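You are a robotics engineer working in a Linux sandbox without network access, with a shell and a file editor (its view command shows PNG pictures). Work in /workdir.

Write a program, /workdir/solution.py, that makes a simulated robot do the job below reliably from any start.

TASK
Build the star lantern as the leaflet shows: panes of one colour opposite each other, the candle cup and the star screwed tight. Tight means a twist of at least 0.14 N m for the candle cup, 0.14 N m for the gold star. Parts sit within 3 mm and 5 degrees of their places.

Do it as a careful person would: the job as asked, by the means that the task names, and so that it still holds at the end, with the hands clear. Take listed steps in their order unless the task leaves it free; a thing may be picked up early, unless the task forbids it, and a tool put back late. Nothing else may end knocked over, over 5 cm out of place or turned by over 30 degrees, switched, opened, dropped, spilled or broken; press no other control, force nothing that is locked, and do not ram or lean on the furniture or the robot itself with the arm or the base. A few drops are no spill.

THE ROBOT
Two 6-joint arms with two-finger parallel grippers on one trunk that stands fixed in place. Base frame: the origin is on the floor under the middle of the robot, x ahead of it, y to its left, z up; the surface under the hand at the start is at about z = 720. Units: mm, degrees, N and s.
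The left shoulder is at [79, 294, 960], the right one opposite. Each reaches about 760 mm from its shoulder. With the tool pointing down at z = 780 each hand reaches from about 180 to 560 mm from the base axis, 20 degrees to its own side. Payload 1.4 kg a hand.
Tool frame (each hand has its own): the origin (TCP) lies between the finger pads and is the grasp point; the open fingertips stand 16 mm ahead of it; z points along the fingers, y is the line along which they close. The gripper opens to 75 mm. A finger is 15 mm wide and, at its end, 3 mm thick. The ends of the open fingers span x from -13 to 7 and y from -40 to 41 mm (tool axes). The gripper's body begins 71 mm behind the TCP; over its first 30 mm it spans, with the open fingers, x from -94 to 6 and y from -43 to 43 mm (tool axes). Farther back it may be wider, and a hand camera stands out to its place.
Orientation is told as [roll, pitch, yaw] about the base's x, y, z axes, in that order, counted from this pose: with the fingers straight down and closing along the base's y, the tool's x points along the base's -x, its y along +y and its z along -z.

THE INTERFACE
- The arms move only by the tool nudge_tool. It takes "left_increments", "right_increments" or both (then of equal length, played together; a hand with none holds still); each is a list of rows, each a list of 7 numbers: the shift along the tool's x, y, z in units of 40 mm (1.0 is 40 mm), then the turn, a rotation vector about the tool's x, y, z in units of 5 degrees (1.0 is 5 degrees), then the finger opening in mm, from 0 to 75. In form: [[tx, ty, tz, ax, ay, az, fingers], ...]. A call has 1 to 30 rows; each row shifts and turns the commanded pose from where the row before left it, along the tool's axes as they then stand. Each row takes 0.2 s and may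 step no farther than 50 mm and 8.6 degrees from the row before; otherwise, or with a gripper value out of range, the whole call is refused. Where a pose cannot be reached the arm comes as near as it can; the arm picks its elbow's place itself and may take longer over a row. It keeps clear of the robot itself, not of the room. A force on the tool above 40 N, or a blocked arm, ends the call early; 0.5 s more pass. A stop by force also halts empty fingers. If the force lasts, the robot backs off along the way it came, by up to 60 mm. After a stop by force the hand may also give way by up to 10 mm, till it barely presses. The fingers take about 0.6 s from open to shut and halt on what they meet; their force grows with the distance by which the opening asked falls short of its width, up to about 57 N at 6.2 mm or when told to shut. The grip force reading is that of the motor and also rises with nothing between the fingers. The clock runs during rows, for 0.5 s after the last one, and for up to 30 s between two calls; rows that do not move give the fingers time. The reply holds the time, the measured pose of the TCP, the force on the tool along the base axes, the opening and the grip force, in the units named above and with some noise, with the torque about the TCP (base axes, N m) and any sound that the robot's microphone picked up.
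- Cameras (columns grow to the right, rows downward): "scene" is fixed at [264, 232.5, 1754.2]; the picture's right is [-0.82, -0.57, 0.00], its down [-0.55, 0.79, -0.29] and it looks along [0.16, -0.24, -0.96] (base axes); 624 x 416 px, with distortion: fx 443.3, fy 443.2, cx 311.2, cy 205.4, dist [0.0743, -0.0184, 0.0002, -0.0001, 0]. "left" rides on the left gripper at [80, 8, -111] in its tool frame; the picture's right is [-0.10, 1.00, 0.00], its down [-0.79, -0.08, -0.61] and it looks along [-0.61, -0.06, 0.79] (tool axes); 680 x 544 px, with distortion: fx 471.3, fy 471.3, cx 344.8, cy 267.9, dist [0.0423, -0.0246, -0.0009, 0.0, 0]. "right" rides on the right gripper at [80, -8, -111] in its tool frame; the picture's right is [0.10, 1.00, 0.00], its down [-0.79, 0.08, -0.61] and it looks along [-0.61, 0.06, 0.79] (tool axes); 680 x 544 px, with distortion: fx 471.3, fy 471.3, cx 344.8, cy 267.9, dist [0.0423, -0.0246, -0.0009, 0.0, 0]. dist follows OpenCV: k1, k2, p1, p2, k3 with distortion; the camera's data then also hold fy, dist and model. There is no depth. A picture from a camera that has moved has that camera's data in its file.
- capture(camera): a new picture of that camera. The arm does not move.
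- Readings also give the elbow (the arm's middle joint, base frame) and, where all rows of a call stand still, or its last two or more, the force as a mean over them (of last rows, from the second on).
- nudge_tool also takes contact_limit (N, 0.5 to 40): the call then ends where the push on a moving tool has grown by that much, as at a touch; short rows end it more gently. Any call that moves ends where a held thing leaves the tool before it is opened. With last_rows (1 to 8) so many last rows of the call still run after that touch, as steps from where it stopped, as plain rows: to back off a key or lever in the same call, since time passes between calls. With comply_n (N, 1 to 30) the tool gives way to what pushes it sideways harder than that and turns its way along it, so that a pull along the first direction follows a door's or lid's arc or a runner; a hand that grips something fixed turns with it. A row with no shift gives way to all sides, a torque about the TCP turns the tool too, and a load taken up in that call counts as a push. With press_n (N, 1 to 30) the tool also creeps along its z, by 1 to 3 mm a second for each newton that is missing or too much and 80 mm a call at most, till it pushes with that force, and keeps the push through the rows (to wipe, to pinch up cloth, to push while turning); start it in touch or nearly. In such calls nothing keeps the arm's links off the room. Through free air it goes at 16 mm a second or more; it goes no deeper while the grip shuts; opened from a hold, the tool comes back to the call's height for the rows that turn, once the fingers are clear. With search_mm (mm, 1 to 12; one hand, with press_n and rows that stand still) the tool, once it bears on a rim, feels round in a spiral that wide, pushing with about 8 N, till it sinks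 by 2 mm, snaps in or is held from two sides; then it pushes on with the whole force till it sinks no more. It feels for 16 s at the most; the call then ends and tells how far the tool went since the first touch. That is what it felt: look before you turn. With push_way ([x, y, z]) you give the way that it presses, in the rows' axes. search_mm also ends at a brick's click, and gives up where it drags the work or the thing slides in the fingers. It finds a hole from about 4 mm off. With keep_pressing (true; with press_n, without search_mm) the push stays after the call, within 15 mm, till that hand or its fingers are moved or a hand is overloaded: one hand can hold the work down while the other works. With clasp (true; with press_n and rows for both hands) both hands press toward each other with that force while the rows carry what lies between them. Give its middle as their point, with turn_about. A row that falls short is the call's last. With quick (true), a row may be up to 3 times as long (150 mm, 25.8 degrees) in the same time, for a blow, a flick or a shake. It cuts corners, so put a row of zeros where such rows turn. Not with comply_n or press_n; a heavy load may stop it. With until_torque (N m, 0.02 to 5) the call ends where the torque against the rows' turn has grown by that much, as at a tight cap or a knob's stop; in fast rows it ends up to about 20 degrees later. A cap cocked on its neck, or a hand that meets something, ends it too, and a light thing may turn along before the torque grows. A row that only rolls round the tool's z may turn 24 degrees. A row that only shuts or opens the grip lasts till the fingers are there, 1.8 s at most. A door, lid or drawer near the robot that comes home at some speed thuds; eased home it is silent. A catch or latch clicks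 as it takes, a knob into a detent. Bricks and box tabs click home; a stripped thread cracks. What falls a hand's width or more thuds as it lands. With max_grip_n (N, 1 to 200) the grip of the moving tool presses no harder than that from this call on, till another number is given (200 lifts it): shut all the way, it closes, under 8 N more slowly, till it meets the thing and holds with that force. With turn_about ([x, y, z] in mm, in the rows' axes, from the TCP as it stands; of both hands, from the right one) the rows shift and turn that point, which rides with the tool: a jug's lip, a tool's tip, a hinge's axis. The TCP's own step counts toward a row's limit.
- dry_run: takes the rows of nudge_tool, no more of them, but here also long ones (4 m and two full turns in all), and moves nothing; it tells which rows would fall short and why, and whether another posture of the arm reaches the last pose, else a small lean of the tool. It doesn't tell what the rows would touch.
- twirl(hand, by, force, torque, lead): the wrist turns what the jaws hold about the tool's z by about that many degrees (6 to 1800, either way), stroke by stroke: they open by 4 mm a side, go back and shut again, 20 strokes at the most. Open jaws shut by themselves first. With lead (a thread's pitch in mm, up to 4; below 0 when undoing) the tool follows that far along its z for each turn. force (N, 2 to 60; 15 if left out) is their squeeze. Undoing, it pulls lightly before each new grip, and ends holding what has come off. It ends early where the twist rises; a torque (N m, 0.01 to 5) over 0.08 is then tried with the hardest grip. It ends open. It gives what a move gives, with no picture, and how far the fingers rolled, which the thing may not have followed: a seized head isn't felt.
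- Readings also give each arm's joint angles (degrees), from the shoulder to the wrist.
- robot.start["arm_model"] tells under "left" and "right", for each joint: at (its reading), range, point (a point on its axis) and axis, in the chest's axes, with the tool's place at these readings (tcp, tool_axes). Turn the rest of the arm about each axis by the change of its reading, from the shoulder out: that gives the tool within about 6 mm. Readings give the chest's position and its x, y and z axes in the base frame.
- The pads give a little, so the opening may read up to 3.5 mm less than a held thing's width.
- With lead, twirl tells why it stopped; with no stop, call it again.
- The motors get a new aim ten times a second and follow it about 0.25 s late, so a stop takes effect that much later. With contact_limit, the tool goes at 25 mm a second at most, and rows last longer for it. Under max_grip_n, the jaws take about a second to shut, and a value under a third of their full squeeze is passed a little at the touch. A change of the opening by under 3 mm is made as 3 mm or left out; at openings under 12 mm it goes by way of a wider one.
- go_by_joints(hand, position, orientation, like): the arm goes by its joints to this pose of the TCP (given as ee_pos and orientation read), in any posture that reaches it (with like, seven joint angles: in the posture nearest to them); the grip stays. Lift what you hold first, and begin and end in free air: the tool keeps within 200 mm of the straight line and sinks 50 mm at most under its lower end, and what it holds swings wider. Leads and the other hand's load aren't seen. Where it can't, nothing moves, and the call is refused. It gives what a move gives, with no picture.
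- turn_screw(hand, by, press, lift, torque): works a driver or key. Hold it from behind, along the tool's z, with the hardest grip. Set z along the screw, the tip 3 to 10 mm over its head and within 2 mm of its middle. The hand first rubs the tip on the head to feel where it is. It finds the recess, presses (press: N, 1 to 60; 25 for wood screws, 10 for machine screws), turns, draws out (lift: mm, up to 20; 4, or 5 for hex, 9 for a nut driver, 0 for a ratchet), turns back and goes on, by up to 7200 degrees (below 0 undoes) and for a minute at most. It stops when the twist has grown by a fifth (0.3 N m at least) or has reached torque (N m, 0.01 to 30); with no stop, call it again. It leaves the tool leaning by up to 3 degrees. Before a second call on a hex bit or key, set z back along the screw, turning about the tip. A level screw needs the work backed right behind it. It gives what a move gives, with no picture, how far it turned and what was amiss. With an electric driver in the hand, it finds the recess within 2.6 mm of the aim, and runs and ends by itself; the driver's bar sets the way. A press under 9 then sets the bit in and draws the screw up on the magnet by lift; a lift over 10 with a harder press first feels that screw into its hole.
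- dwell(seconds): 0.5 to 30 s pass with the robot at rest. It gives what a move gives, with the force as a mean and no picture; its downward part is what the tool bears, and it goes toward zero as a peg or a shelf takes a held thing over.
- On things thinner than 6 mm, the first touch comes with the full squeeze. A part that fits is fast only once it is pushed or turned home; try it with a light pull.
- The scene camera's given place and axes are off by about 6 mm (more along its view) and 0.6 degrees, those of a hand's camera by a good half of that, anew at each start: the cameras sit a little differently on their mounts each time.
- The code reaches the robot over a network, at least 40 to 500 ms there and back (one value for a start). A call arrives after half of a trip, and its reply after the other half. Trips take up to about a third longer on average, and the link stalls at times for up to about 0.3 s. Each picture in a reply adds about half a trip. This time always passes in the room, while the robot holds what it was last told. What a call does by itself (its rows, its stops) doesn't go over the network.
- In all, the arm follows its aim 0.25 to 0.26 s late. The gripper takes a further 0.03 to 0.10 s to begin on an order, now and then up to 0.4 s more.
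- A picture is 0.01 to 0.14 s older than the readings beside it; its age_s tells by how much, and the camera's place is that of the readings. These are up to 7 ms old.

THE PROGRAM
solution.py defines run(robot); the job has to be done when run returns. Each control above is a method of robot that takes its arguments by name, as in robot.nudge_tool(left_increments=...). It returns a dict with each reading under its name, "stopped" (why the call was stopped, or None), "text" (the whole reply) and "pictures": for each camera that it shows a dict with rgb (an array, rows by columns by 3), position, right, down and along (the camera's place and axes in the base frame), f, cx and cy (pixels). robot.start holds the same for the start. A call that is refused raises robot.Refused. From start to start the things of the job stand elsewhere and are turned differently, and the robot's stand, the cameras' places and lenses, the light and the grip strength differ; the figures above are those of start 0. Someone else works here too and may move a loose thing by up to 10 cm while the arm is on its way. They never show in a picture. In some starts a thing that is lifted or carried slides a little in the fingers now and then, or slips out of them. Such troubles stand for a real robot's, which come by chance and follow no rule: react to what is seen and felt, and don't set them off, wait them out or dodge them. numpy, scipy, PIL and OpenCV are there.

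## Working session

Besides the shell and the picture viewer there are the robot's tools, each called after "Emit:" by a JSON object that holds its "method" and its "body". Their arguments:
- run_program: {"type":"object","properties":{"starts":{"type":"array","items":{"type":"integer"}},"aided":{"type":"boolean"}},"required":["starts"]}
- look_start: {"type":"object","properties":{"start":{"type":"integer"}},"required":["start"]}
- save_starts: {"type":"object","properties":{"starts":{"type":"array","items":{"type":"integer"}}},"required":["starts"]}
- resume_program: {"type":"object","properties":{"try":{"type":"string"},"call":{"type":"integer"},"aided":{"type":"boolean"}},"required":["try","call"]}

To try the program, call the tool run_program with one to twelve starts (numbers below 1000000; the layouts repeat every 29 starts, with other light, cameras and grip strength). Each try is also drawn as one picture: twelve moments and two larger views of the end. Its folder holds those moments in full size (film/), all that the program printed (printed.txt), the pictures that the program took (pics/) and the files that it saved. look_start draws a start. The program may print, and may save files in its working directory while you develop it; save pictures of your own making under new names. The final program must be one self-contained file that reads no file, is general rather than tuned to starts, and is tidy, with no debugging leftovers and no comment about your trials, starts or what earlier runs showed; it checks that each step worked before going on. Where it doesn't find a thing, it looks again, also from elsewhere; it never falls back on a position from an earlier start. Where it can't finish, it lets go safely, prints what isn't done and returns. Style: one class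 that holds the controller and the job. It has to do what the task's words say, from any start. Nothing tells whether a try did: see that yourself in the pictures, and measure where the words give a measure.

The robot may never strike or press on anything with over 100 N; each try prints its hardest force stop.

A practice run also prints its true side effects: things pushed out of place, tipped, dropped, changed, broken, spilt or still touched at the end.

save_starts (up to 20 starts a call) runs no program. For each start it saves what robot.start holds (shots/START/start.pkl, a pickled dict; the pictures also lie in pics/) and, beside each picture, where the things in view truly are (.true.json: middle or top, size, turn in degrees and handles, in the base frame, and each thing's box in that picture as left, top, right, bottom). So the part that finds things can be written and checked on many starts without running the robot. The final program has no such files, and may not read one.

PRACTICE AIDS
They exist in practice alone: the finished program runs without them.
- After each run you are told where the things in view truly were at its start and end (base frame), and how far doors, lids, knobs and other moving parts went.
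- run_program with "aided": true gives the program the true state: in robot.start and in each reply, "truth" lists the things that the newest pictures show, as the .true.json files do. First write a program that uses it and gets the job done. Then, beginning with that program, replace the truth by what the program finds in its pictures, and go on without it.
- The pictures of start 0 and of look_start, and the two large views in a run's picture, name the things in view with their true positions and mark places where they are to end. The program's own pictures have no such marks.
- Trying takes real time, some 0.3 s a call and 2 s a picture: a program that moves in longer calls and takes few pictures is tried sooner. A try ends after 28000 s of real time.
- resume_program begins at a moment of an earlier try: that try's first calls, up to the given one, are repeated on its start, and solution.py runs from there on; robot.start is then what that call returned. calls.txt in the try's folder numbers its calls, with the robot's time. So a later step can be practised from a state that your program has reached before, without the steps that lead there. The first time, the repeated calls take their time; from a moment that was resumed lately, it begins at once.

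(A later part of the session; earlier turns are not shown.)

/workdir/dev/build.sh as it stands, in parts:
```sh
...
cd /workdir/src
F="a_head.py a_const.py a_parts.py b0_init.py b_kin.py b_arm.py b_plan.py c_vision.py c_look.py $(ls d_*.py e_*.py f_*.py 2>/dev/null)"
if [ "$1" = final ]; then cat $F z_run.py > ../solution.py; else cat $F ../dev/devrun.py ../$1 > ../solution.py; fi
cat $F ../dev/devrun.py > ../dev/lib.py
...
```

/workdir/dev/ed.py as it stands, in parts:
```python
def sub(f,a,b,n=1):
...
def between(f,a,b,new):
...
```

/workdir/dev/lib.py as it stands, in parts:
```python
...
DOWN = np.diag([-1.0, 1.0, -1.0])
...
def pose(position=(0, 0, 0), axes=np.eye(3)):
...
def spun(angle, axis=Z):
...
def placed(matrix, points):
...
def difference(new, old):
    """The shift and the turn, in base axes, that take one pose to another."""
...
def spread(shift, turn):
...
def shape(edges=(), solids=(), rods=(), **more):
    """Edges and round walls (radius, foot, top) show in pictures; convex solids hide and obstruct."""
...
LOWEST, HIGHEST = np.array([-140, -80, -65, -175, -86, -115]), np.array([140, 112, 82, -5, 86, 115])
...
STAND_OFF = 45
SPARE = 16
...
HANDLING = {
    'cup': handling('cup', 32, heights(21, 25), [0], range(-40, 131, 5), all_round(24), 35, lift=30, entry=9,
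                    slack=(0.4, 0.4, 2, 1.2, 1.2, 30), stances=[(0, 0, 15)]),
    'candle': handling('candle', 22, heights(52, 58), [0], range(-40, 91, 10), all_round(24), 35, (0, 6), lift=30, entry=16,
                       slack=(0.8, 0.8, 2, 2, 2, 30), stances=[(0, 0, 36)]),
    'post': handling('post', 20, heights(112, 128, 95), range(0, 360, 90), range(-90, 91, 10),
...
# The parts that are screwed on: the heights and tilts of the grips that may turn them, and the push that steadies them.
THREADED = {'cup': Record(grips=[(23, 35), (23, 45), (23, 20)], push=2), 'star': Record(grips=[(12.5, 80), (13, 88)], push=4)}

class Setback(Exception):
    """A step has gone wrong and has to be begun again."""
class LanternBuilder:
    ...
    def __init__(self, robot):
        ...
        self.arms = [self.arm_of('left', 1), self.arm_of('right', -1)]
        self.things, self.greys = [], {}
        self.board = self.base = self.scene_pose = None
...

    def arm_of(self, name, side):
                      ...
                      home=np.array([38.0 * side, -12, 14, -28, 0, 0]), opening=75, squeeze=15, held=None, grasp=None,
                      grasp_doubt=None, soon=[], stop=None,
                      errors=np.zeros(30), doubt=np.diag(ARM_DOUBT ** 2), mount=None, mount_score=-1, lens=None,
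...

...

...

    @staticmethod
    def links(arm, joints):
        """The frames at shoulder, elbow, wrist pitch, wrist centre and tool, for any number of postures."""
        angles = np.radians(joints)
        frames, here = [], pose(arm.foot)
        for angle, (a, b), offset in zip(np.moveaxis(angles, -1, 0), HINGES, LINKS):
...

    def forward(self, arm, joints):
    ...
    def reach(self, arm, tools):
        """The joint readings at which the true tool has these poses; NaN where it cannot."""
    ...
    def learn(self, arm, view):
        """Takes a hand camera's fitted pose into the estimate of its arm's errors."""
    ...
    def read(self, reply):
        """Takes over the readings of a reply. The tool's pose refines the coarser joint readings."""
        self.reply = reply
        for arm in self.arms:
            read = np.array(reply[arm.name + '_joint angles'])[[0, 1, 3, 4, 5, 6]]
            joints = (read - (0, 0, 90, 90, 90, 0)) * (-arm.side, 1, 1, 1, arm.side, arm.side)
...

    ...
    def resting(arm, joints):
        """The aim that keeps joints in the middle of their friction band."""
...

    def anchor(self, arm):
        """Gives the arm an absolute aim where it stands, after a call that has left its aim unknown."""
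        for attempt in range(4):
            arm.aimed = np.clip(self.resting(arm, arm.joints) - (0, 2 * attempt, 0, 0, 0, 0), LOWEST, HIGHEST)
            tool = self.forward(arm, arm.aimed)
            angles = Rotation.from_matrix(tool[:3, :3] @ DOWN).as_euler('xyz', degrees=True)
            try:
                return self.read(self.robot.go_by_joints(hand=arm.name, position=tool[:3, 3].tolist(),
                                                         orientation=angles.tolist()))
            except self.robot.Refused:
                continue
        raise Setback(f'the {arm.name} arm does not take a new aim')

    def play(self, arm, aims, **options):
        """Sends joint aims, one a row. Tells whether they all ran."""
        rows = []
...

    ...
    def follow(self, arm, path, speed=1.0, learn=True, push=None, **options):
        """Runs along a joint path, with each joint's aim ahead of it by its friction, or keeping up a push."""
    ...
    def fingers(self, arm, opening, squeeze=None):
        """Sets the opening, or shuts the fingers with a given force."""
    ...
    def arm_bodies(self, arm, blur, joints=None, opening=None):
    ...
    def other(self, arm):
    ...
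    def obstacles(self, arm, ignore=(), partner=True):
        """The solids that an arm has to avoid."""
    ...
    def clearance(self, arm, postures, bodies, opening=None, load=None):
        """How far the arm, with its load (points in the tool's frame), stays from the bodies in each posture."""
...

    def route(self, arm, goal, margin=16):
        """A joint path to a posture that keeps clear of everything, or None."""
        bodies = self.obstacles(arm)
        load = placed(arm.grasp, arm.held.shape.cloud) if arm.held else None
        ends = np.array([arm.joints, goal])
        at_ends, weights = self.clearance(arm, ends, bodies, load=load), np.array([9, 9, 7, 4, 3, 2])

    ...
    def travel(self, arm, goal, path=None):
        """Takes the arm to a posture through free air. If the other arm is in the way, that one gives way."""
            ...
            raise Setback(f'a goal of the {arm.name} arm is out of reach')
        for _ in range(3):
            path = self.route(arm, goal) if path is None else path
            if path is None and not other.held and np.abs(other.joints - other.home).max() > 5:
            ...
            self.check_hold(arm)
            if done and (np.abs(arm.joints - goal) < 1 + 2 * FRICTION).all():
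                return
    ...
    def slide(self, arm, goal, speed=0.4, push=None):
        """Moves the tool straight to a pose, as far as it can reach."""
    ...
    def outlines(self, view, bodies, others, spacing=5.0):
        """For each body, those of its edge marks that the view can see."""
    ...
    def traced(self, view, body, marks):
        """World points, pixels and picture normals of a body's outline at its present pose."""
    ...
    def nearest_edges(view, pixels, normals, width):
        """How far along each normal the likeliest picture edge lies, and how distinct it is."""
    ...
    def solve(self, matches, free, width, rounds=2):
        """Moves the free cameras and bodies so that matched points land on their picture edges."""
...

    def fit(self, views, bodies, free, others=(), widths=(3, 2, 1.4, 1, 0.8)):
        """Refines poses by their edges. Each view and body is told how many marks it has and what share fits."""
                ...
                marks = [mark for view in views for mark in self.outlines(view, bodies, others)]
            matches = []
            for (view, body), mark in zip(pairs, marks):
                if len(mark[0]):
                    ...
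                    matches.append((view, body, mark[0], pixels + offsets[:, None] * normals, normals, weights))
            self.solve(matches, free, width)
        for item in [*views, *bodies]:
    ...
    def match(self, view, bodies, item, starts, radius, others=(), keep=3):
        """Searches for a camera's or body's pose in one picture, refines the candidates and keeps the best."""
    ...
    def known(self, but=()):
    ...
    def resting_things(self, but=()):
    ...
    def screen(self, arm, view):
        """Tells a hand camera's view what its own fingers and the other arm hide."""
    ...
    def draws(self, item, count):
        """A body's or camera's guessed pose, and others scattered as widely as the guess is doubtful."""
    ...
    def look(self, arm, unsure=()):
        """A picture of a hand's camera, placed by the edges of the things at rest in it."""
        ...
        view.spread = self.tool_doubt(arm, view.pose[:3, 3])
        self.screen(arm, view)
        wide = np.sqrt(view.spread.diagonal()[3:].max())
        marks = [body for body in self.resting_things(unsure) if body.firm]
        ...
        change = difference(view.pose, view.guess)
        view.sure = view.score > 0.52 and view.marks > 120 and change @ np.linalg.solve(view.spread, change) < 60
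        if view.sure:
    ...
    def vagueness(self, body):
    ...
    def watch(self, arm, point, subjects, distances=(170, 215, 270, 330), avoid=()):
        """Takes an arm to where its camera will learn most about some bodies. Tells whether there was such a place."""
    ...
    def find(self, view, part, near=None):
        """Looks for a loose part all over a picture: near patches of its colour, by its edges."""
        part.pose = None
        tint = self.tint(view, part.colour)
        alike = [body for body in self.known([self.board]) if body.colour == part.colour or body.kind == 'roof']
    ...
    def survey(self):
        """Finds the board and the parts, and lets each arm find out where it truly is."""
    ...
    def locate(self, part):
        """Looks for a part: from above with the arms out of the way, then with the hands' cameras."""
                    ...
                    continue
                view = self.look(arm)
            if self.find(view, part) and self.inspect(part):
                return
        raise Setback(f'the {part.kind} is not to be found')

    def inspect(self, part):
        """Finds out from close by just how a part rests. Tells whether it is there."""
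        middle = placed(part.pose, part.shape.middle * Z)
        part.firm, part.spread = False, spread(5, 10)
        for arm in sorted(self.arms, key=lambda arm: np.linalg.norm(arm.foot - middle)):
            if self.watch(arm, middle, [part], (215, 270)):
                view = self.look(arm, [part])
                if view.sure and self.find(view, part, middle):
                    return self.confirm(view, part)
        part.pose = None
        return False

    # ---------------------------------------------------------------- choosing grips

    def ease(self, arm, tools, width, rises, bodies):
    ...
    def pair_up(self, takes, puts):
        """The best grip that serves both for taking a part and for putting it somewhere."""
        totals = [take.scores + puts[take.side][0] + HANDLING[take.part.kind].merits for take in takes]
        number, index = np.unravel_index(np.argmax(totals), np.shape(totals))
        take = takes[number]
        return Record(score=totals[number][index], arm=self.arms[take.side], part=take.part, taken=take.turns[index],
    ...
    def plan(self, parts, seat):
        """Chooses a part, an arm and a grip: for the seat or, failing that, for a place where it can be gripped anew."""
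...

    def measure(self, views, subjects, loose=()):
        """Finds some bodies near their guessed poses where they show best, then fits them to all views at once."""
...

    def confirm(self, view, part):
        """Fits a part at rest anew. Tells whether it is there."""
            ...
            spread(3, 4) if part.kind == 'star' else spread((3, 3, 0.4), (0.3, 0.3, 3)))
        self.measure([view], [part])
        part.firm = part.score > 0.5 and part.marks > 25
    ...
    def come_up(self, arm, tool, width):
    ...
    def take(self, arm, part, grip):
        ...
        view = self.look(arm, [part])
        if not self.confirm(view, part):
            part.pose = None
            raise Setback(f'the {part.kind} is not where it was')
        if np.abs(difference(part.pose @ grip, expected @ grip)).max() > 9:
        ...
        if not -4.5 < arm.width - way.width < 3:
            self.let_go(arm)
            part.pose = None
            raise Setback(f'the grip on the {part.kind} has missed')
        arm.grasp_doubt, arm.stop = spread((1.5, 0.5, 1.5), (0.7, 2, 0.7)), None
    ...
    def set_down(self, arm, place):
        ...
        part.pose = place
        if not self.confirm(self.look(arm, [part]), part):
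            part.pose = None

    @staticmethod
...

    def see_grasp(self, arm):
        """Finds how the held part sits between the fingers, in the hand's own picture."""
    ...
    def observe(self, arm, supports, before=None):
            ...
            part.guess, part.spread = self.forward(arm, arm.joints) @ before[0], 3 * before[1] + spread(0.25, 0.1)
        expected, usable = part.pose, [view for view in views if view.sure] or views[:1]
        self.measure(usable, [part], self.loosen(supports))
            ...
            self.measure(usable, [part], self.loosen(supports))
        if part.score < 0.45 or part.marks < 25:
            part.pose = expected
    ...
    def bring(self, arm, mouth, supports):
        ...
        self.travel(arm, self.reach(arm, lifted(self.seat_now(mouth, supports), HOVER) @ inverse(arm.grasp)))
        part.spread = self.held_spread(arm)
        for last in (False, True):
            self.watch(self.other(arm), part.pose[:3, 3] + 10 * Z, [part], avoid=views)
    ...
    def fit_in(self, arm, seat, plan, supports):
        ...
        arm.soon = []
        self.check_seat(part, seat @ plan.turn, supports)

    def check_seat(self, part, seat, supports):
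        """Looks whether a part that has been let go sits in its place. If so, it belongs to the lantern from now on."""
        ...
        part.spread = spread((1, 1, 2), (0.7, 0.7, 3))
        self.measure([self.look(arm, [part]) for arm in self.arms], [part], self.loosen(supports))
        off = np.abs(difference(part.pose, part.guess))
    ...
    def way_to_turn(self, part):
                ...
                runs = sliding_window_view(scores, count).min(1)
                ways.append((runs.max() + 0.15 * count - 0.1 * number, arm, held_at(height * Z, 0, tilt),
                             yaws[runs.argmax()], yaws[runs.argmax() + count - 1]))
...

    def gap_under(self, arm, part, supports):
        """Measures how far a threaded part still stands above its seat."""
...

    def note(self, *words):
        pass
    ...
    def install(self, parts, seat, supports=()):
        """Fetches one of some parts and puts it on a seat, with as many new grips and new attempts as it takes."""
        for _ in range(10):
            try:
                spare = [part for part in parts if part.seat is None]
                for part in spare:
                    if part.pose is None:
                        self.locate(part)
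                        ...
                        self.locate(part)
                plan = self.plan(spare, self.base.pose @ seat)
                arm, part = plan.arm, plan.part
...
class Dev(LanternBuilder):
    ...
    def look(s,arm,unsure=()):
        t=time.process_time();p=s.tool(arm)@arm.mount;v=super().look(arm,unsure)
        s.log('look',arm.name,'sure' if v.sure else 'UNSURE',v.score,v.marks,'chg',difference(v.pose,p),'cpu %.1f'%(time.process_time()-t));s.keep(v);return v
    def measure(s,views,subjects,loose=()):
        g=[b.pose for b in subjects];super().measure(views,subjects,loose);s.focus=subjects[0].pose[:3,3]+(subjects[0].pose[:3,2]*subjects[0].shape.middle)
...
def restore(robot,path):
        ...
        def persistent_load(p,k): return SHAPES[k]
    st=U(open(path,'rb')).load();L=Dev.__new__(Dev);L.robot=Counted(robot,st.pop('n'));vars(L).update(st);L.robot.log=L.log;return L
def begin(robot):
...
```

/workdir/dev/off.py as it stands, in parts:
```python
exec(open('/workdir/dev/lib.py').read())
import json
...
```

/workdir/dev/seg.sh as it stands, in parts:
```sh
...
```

```bash
cd /workdir; cat > /tmp/e5.py <<'EOF'
exec(open('/workdir/dev/ed.py').read())
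between('b_arm.py','    def anchor(','    def play(','''    def anchor(self, arm):
        """Gives the arm an absolute aim where it stands, after a call that has left its aim unknown."""
        for rise in (0, 2):
            arm.aimed = np.clip(self.resting(arm, arm.joints) - (0, rise, 0, 0, 0, 0), LOWEST, HIGHEST)
            tool = self.forward(arm, arm.aimed)
            angles = Rotation.from_matrix(tool[:3, :3] @ DOWN).as_euler('xyz', degrees=True)
            try:
                self.read(self.robot.go_by_joints(hand=arm.name, position=tool[:3, 3].tolist(), orientation=angles.tolist()))
                arm.adrift = False
                return
            except self.robot.Refused:
                continue
        arm.aimed, arm.adrift = arm.joints, True

''')
sub('b0_init.py','stop=None,','stop=None, adrift=False,')
sub('b0_init.py','''        self.things, self.greys = [], {}''','''        self.things, self.greys, self.unrest = [], {}, 0''')
sub('b_plan.py','''        for _ in range(3):
            path = self.route''','''        if self.clearance(arm, goal[None], self.arm_bodies(other, 12), load=self.load_of(arm))[0] < 15:
            self.travel(other, other.home)
        for _ in range(3):
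            path = self.route''')
sub('b_plan.py','''            if done and (np.abs''','''            if done and not arm.adrift and (np.abs''')
sub('b_plan.py','''        bodies = self.obstacles(arm)
        load = placed(arm.grasp, arm.held.shape.cloud) if arm.held else None
''','''        bodies, load = self.obstacles(arm), self.load_of(arm)
''')
sub('b_plan.py','''    def route(''','''    @staticmethod
    def load_of(arm):
        return placed(arm.grasp, arm.held.shape.cloud) if arm.held else None

    def route(''')
# vision
sub('c_vision.py','''    def fit(self, views''','''    def matched(self, view, body, marks, width):
        """Pairs a body's marks with the picture edges within about some width."""
        _, pixels, normals = self.traced(view, body, marks)
        offsets, weights = self.nearest_edges(view, pixels, normals, width)
        return view, body, marks[0], pixels + offsets[:, None] * normals, normals, weights

    def fit(self, views''')
between('c_vision.py','''            matches = []
            for (view, body), mark in zip(pairs''','            self.solve(matches, free, width)','''            matches = [self.matched(view, body, mark, width) for (view, body), mark in zip(pairs, marks) if len(mark[0])]
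''')
between('c_look.py','        view.sure = view.score > 0.52','        self.screen(arm, view)\n        return view','''        surprise = change @ np.linalg.solve(view.spread, change)
        view.sure = view.score > 0.52 and view.marks > 120 and surprise < 60
        view.fair = view.sure or (view.score > 0.55 and view.marks > 20 and surprise < 20)
        if view.sure:
            self.learn(arm, view)
            view.guess, view.spread = view.pose, 9 * view.doubt + spread(0.3, 0.05)
        elif not view.fair:
            view.pose = view.guess
''')
between('e_grip.py','    def measure(','    def confirm','''    def measure(self, views, part, loose=()):
        """Finds a part near its guessed pose in each view by itself, then fits it to all of them at once."""
        free, matches, best = [part, *loose], [], (0, part.pose)
        marks = free + [body for body in self.resting_things(free) if body.firm]
        shift, turn = np.sqrt([part.spread.diagonal()[:3].max(), part.spread.diagonal()[3:5].max()])
        for view in views:
            part.pose = part.guess
            distance = np.linalg.norm(view.pose[:3, 3] - placed(part.pose, part.shape.middle * Z))
            radius = 4 + 2.5 * min(shift + turn, 14) * view.focal[0] / distance
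            found = self.match(view, [part], part, self.draws(part, 10), radius, self.known([part])) > 0.5
            best = max(best, (part.score * min(part.marks, 100), part.pose), key=lambda entry: entry[0])
            matches += [self.matched(view, body, own, 1) for body, own in zip(marks, self.outlines(view, marks, self.known(marks)))
                        if len(own[0]) and (found if body is part else view.fair)]
        part.pose = best[1]
        for width in (12, 4):
            self.solve(matches, [*views, *free], width)
        self.fit(views, marks, [*views, *free], self.known(marks), (2, 1.4, 1, 0.8))

''')
sub('e_grip.py','self.measure([view], [part])','self.measure([view], part)')
sub('e_grip.py','''        if not self.confirm(view, part):
            part.pose = None
            raise Setback(f'the {part.kind} is not where''','''        shown = len(self.outlines(view, [part], self.known([part]))[0][0]) > 40
        if shown and not self.confirm(view, part):
            raise Setback(f'the {part.kind} is not where''')
sub('e_grip.py','''            self.let_go(arm)
            part.pose = None
''','''            self.let_go(arm)
            part.firm = False
''')
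sub('e_grip.py','''        if not self.confirm(self.look(arm, [part]), part):
            part.pose = None
''','''        self.confirm(self.look(arm, [part]), part)
''')
between('d_survey.py','    def inspect(',None,'''    def inspect(self, part):
        """Finds out from close by just how a part rests. Tells whether it is there."""
        believed, middle = part.pose, placed(part.pose, part.shape.middle * Z)
        for arm in sorted(self.arms, key=lambda arm: np.linalg.norm(arm.foot - middle)):
            part.pose, part.firm, part.spread = believed, False, spread(5, 10)
            if not arm.held and self.watch(arm, middle, [part], (215, 270, 330)):
                view = self.look(arm, [part])
                if view.sure and part.kind != 'star' and self.confirm(view, part):
                    return True
                if view.sure and self.find(view, part, middle) and self.confirm(view, part):
                    return True
        part.pose = None
        return False
''')
between('f_fit.py','        expected, usable =','''        if part.score < 0.45 or part.marks < 25''','''        expected = part.pose
        self.measure(views, part, self.loosen(supports))
        if part.score < 0.5:
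            part.guess, part.spread = expected, 16 * self.held_spread(arm)
            self.measure(views, part, self.loosen(supports))
''')
sub('f_fit.py','''        part.spread = self.held_spread(arm)
        for last''','''        view = self.look(arm)
        part.guess, part.spread = part.pose, self.held_spread(arm)
        self.measure([view], part, self.loosen(supports))
        part.pose, part.spread = part.guess, 3 * part.doubt
        for last''')
sub('f_fit.py','self.arms], [part], self.loosen','self.arms], part, self.loosen')
sub('f_fit.py','''        self.check_seat(part, seat @ plan.turn, supports)
''','''        self.check_seat(part, seat @ plan.turn, supports)
        self.travel(self.other(arm), self.other(arm).home)
''')
sub('f_fit.py','''            part.pose = None
            raise Setback(f'the {part.kind} is not on its seat')''','''            part.firm = False
            raise Setback(f'the {part.kind} is not on its seat')''')
between('f_steps.py','''                    if part.pose is None:''','''                plan = self''','''                    if part.pose is None or not (part.firm or self.inspect(part)):
                        self.locate(part)
''')
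sub('f_steps.py','''        for _ in range(10):
''','''        self.unrest = 0
        for _ in range(10):
''')
sub('f_steps.py','''                for arm in self.arms:
                    arm.soon = []''','''                self.unrest += 0.15
                for arm in self.arms:
                    arm.soon = []''')
sub('e_choose.py','''for take in takes]
        number''','''for take in takes]
        totals = totals + self.unrest * self.random.normal(size=np.shape(totals))
        number''')
sub('f_screw.py','0.15 * count','0.25 * count')
sub('a_parts.py','[(23, 35), (23, 45), (23, 20)]','[(23, 35), (23, 45), (24, 53), (23, 20)]')
between('f_screw.py','    def gap_under(','    def note(','''    def gap_under(self, part, supports):
        """Measures how far a threaded part still stands above its seat."""
        views = [self.look(arm, [part]) for arm in self.arms]
        part.guess, part.spread = part.pose, spread((0.6, 0.6, 1), (0.5, 0.5, 15 if part.kind == 'star' else 0.1))
        self.measure(views, part, self.loosen(supports))
        if part.score < 0.4:
            raise Setback(f'the {part.kind} is not seen on its stud')
        return part.pose[2, 3] - self.seat_now(part.seat, supports)[2, 3]

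    def arc(self, arm, part, grip, start, end):
        """The joint path on which a grip goes round a part from one heading to another."""
        postures = self.reach(arm, np.array([pose(part.pose[:3, 3]) @ spun(yaw) @ grip for yaw in np.linspace(start, end, 24)]))
        return np.r_[[arm.joints], postures[1:][np.isfinite(postures[1:]).all(1)]]

    def stroke(self, arm, part, grip, headings, limits):
        """Grips a part and turns it from heading to heading, until the twist twice passes its limit. Gives the twists."""
        tool, twists = pose(part.pose[:3, 3]) @ spun(headings[0]) @ grip, []
        self.aim(arm, tool, tool[:3, 3], np.diag([0.5, 0.7, 0.5, 0.5, 0.5, 0.5]) @ self.in_axes(tool), 5)
        self.fingers(arm, 0, TURNING_SQUEEZE)
        heading, over = headings[0], 0
        for goal, limit in zip(headings[1:], limits):
            goal = heading - 4 if over else goal
            self.follow(arm, self.arc(arm, part, grip, heading, goal), 0.7, False,
                        (-THREADED[part.kind].push * Z, part.pose[:3, 3]))
            heading = goal
            twists.append(self.reply[arm.name + '_wrist_torque'][2])
            self.note('chunk', heading, twists[-1], limit, difference(self.tool(arm), pose(part.pose[:3, 3]) @ spun(goal) @ grip), self.reply[arm.name + '_wrist_force'])
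            over = over + 1 if twists[-1] > limit else 0
            if over == 2:
                break
        self.play(arm, [self.resting(arm, arm.joints)] * 2)
        self.fingers(arm, HANDLING[part.kind].width + SPARE)
        self.play(arm, [arm.aimed] * 2)
        part.pose = part.pose @ spun(heading - headings[0])
        self.follow(arm, self.arc(arm, part, grip, heading, headings[0]), learn=False)
        return np.array(twists), over == 2

    def screw(self, part, supports):
        """Turns a part down its thread. Near the end it goes in short steps, until it resists with well over the twist asked.

        The first stroke tells what the arm's own friction adds to the twist that is read.
        """
        arm, grip, first, last = self.way_to_turn(part)
        width, steps = HANDLING[part.kind].width, np.linspace(first, last, (first - last) // 13 + 2)
        arm.soon = self.arc(arm, part, grip, first, last)[1::7]
        self.come_up(arm, pose(part.pose[:3, 3]) @ spun(first) @ grip, width)
        self.watch(self.other(arm), part.pose[:3, 3], [part])
        gap = self.gap_under(part, supports)
        self.fingers(arm, width + SPARE)
        limits = self.stroke(arm, part, grip, steps, np.inf + steps)[0] + TIGHT
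        for turned in range(first - last, 2500, first - last):
            gap = self.gap_under(part, supports)
            self.note('gap', turned, gap)
            near = gap < 1.4 or turned + first - last > 1000
            if self.stroke(arm, part, grip, steps if near else (first, last), limits if near else [np.inf])[1] and gap < 1.2:
                self.slide(arm, self.tool(arm) @ pose(-STAND_OFF * Z))
                arm.soon = []
                return
        raise Setback(f'the {part.kind} does not get tight')

''')
sub('a_parts.py','THREADED = {','TURNING_SQUEEZE, TIGHT = 28, 0.22\nTHREADED = {')
between('dev/devrun.py','    def measure(s,','    def see_grasp','''    def measure(s,views,b,loose=()):
        p=b.guess;super().measure(views,b,loose);s.focus=placed(b.pose,b.shape.middle*Z)
        s.log('  measure',b.kind,b.score,b.marks,'chg',difference(b.pose,p),'vague',s.vagueness(b),'true',s.true(b))
        for v in views: s.keep(v)
''')
sub('dev/devrun.py',"'sure' if v.sure else 'UNSURE'","'sure' if v.sure else 'fair' if v.fair else 'UNSURE'")
sub('dev/devrun.py',"vars(L).update(st);","vars(L).update(st);L.unrest=0;[vars(a).setdefault('adrift',False) for a in L.arms];")
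sub('dev/seg.sh','look \\w+ sure|vague|CHECKP','look \\w+ (sure|fair)|CHECKP')
EOF
python /tmp/e5.py; cat > t/j1.py <<'EOF'
def run(robot):
    L=begin(robot);L.survey();L.log([p.colour for p in L.panes]);L.job(0,8)
EOF
dev/build.sh t/j1.py; cat > dev/rp1.py <<'EOF'
exec(open('/workdir/dev/lib.py').read())
L=replay('/workdir/runs/020_start4',502);arm=L.arms[1];L.observe(arm,[])
L=replay('/workdir/runs/020_start4',529);arm=L.arms[1];L.observe(arm,[])
EOF
python dev/rp1.py 2>&1 | tail -12
```

```text
1902 ../solution.py
look left sure 0.74 634 chg [-0.33  0.54  0.11  0.09  0.06  0.05] cpu 0.4
look right fair 0.7 47 chg [ 1.33 -0.06  2.18  0.44 -0.41 -0.22] cpu 0.2
  measure post 0.69 424 chg [ 0.43 -2.48 -2.52 -0.33  0.04  0.02] vague 0.84 true None
   obs [ 1.72 -1.98  1.12 -0.91 -0.4   0.37] base [-0.18  0.4  -0.92]
look left sure 0.74 641 chg [-0.04  0.09  0.03  0.02  0.04  0.03] cpu 0.3
look right UNSURE 0.55 37 chg [0. 0. 0. 0. 0. 0.] cpu 0.2
  measure post 0.7 416 chg [ 0.65 -1.89 -0.46 -0.63 -0.06  0.48] vague 0.89 true None
   obs [ 1.86 -2.68  3.45 -0.82 -0.47  0.24] base [-0.03  0.24 -0.74]
```

```bash
cd /workdir && ls && wc -l src/*.py && cat t/j1.py && cat dev/build.sh
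```

```text
__pycache__
dev
pics
runs
shots
solution.py
src
start0
t
tmp
   63 src/a_const.py
  138 src/a_head.py
  123 src/a_parts.py
   30 src/b0_init.py
  168 src/b_arm.py
   45 src/b_kin.py
  144 src/b_plan.py
  227 src/c_look.py
  219 src/c_vision.py
   80 src/d_survey.py
  111 src/e_choose.py
  133 src/e_grip.py
  162 src/f_fit.py
   80 src/f_screw.py
   52 src/f_steps.py
 1775 total
def run(robot):
    L=begin(robot);L.survey();L.log([p.colour for p in L.panes]);L.job(0,8)
#!/bin/bash
# usage: build.sh script.py  (dev build)   |  build.sh final
cd /workdir/src
F="a_head.py a_const.py a_parts.py b0_init.py b_kin.py b_arm.py b_plan.py c_vision.py c_look.py $(ls d_*.py e_*.py f_*.py 2>/dev/null)"
if [ "$1" = final ]; then cat $F z_run.py > ../solution.py; else cat $F ../dev/devrun.py ../$1 > ../solution.py; fi
cat $F ../dev/devrun.py > ../dev/lib.py
python -m py_compile ../solution.py && wc -l ../solution.py
```

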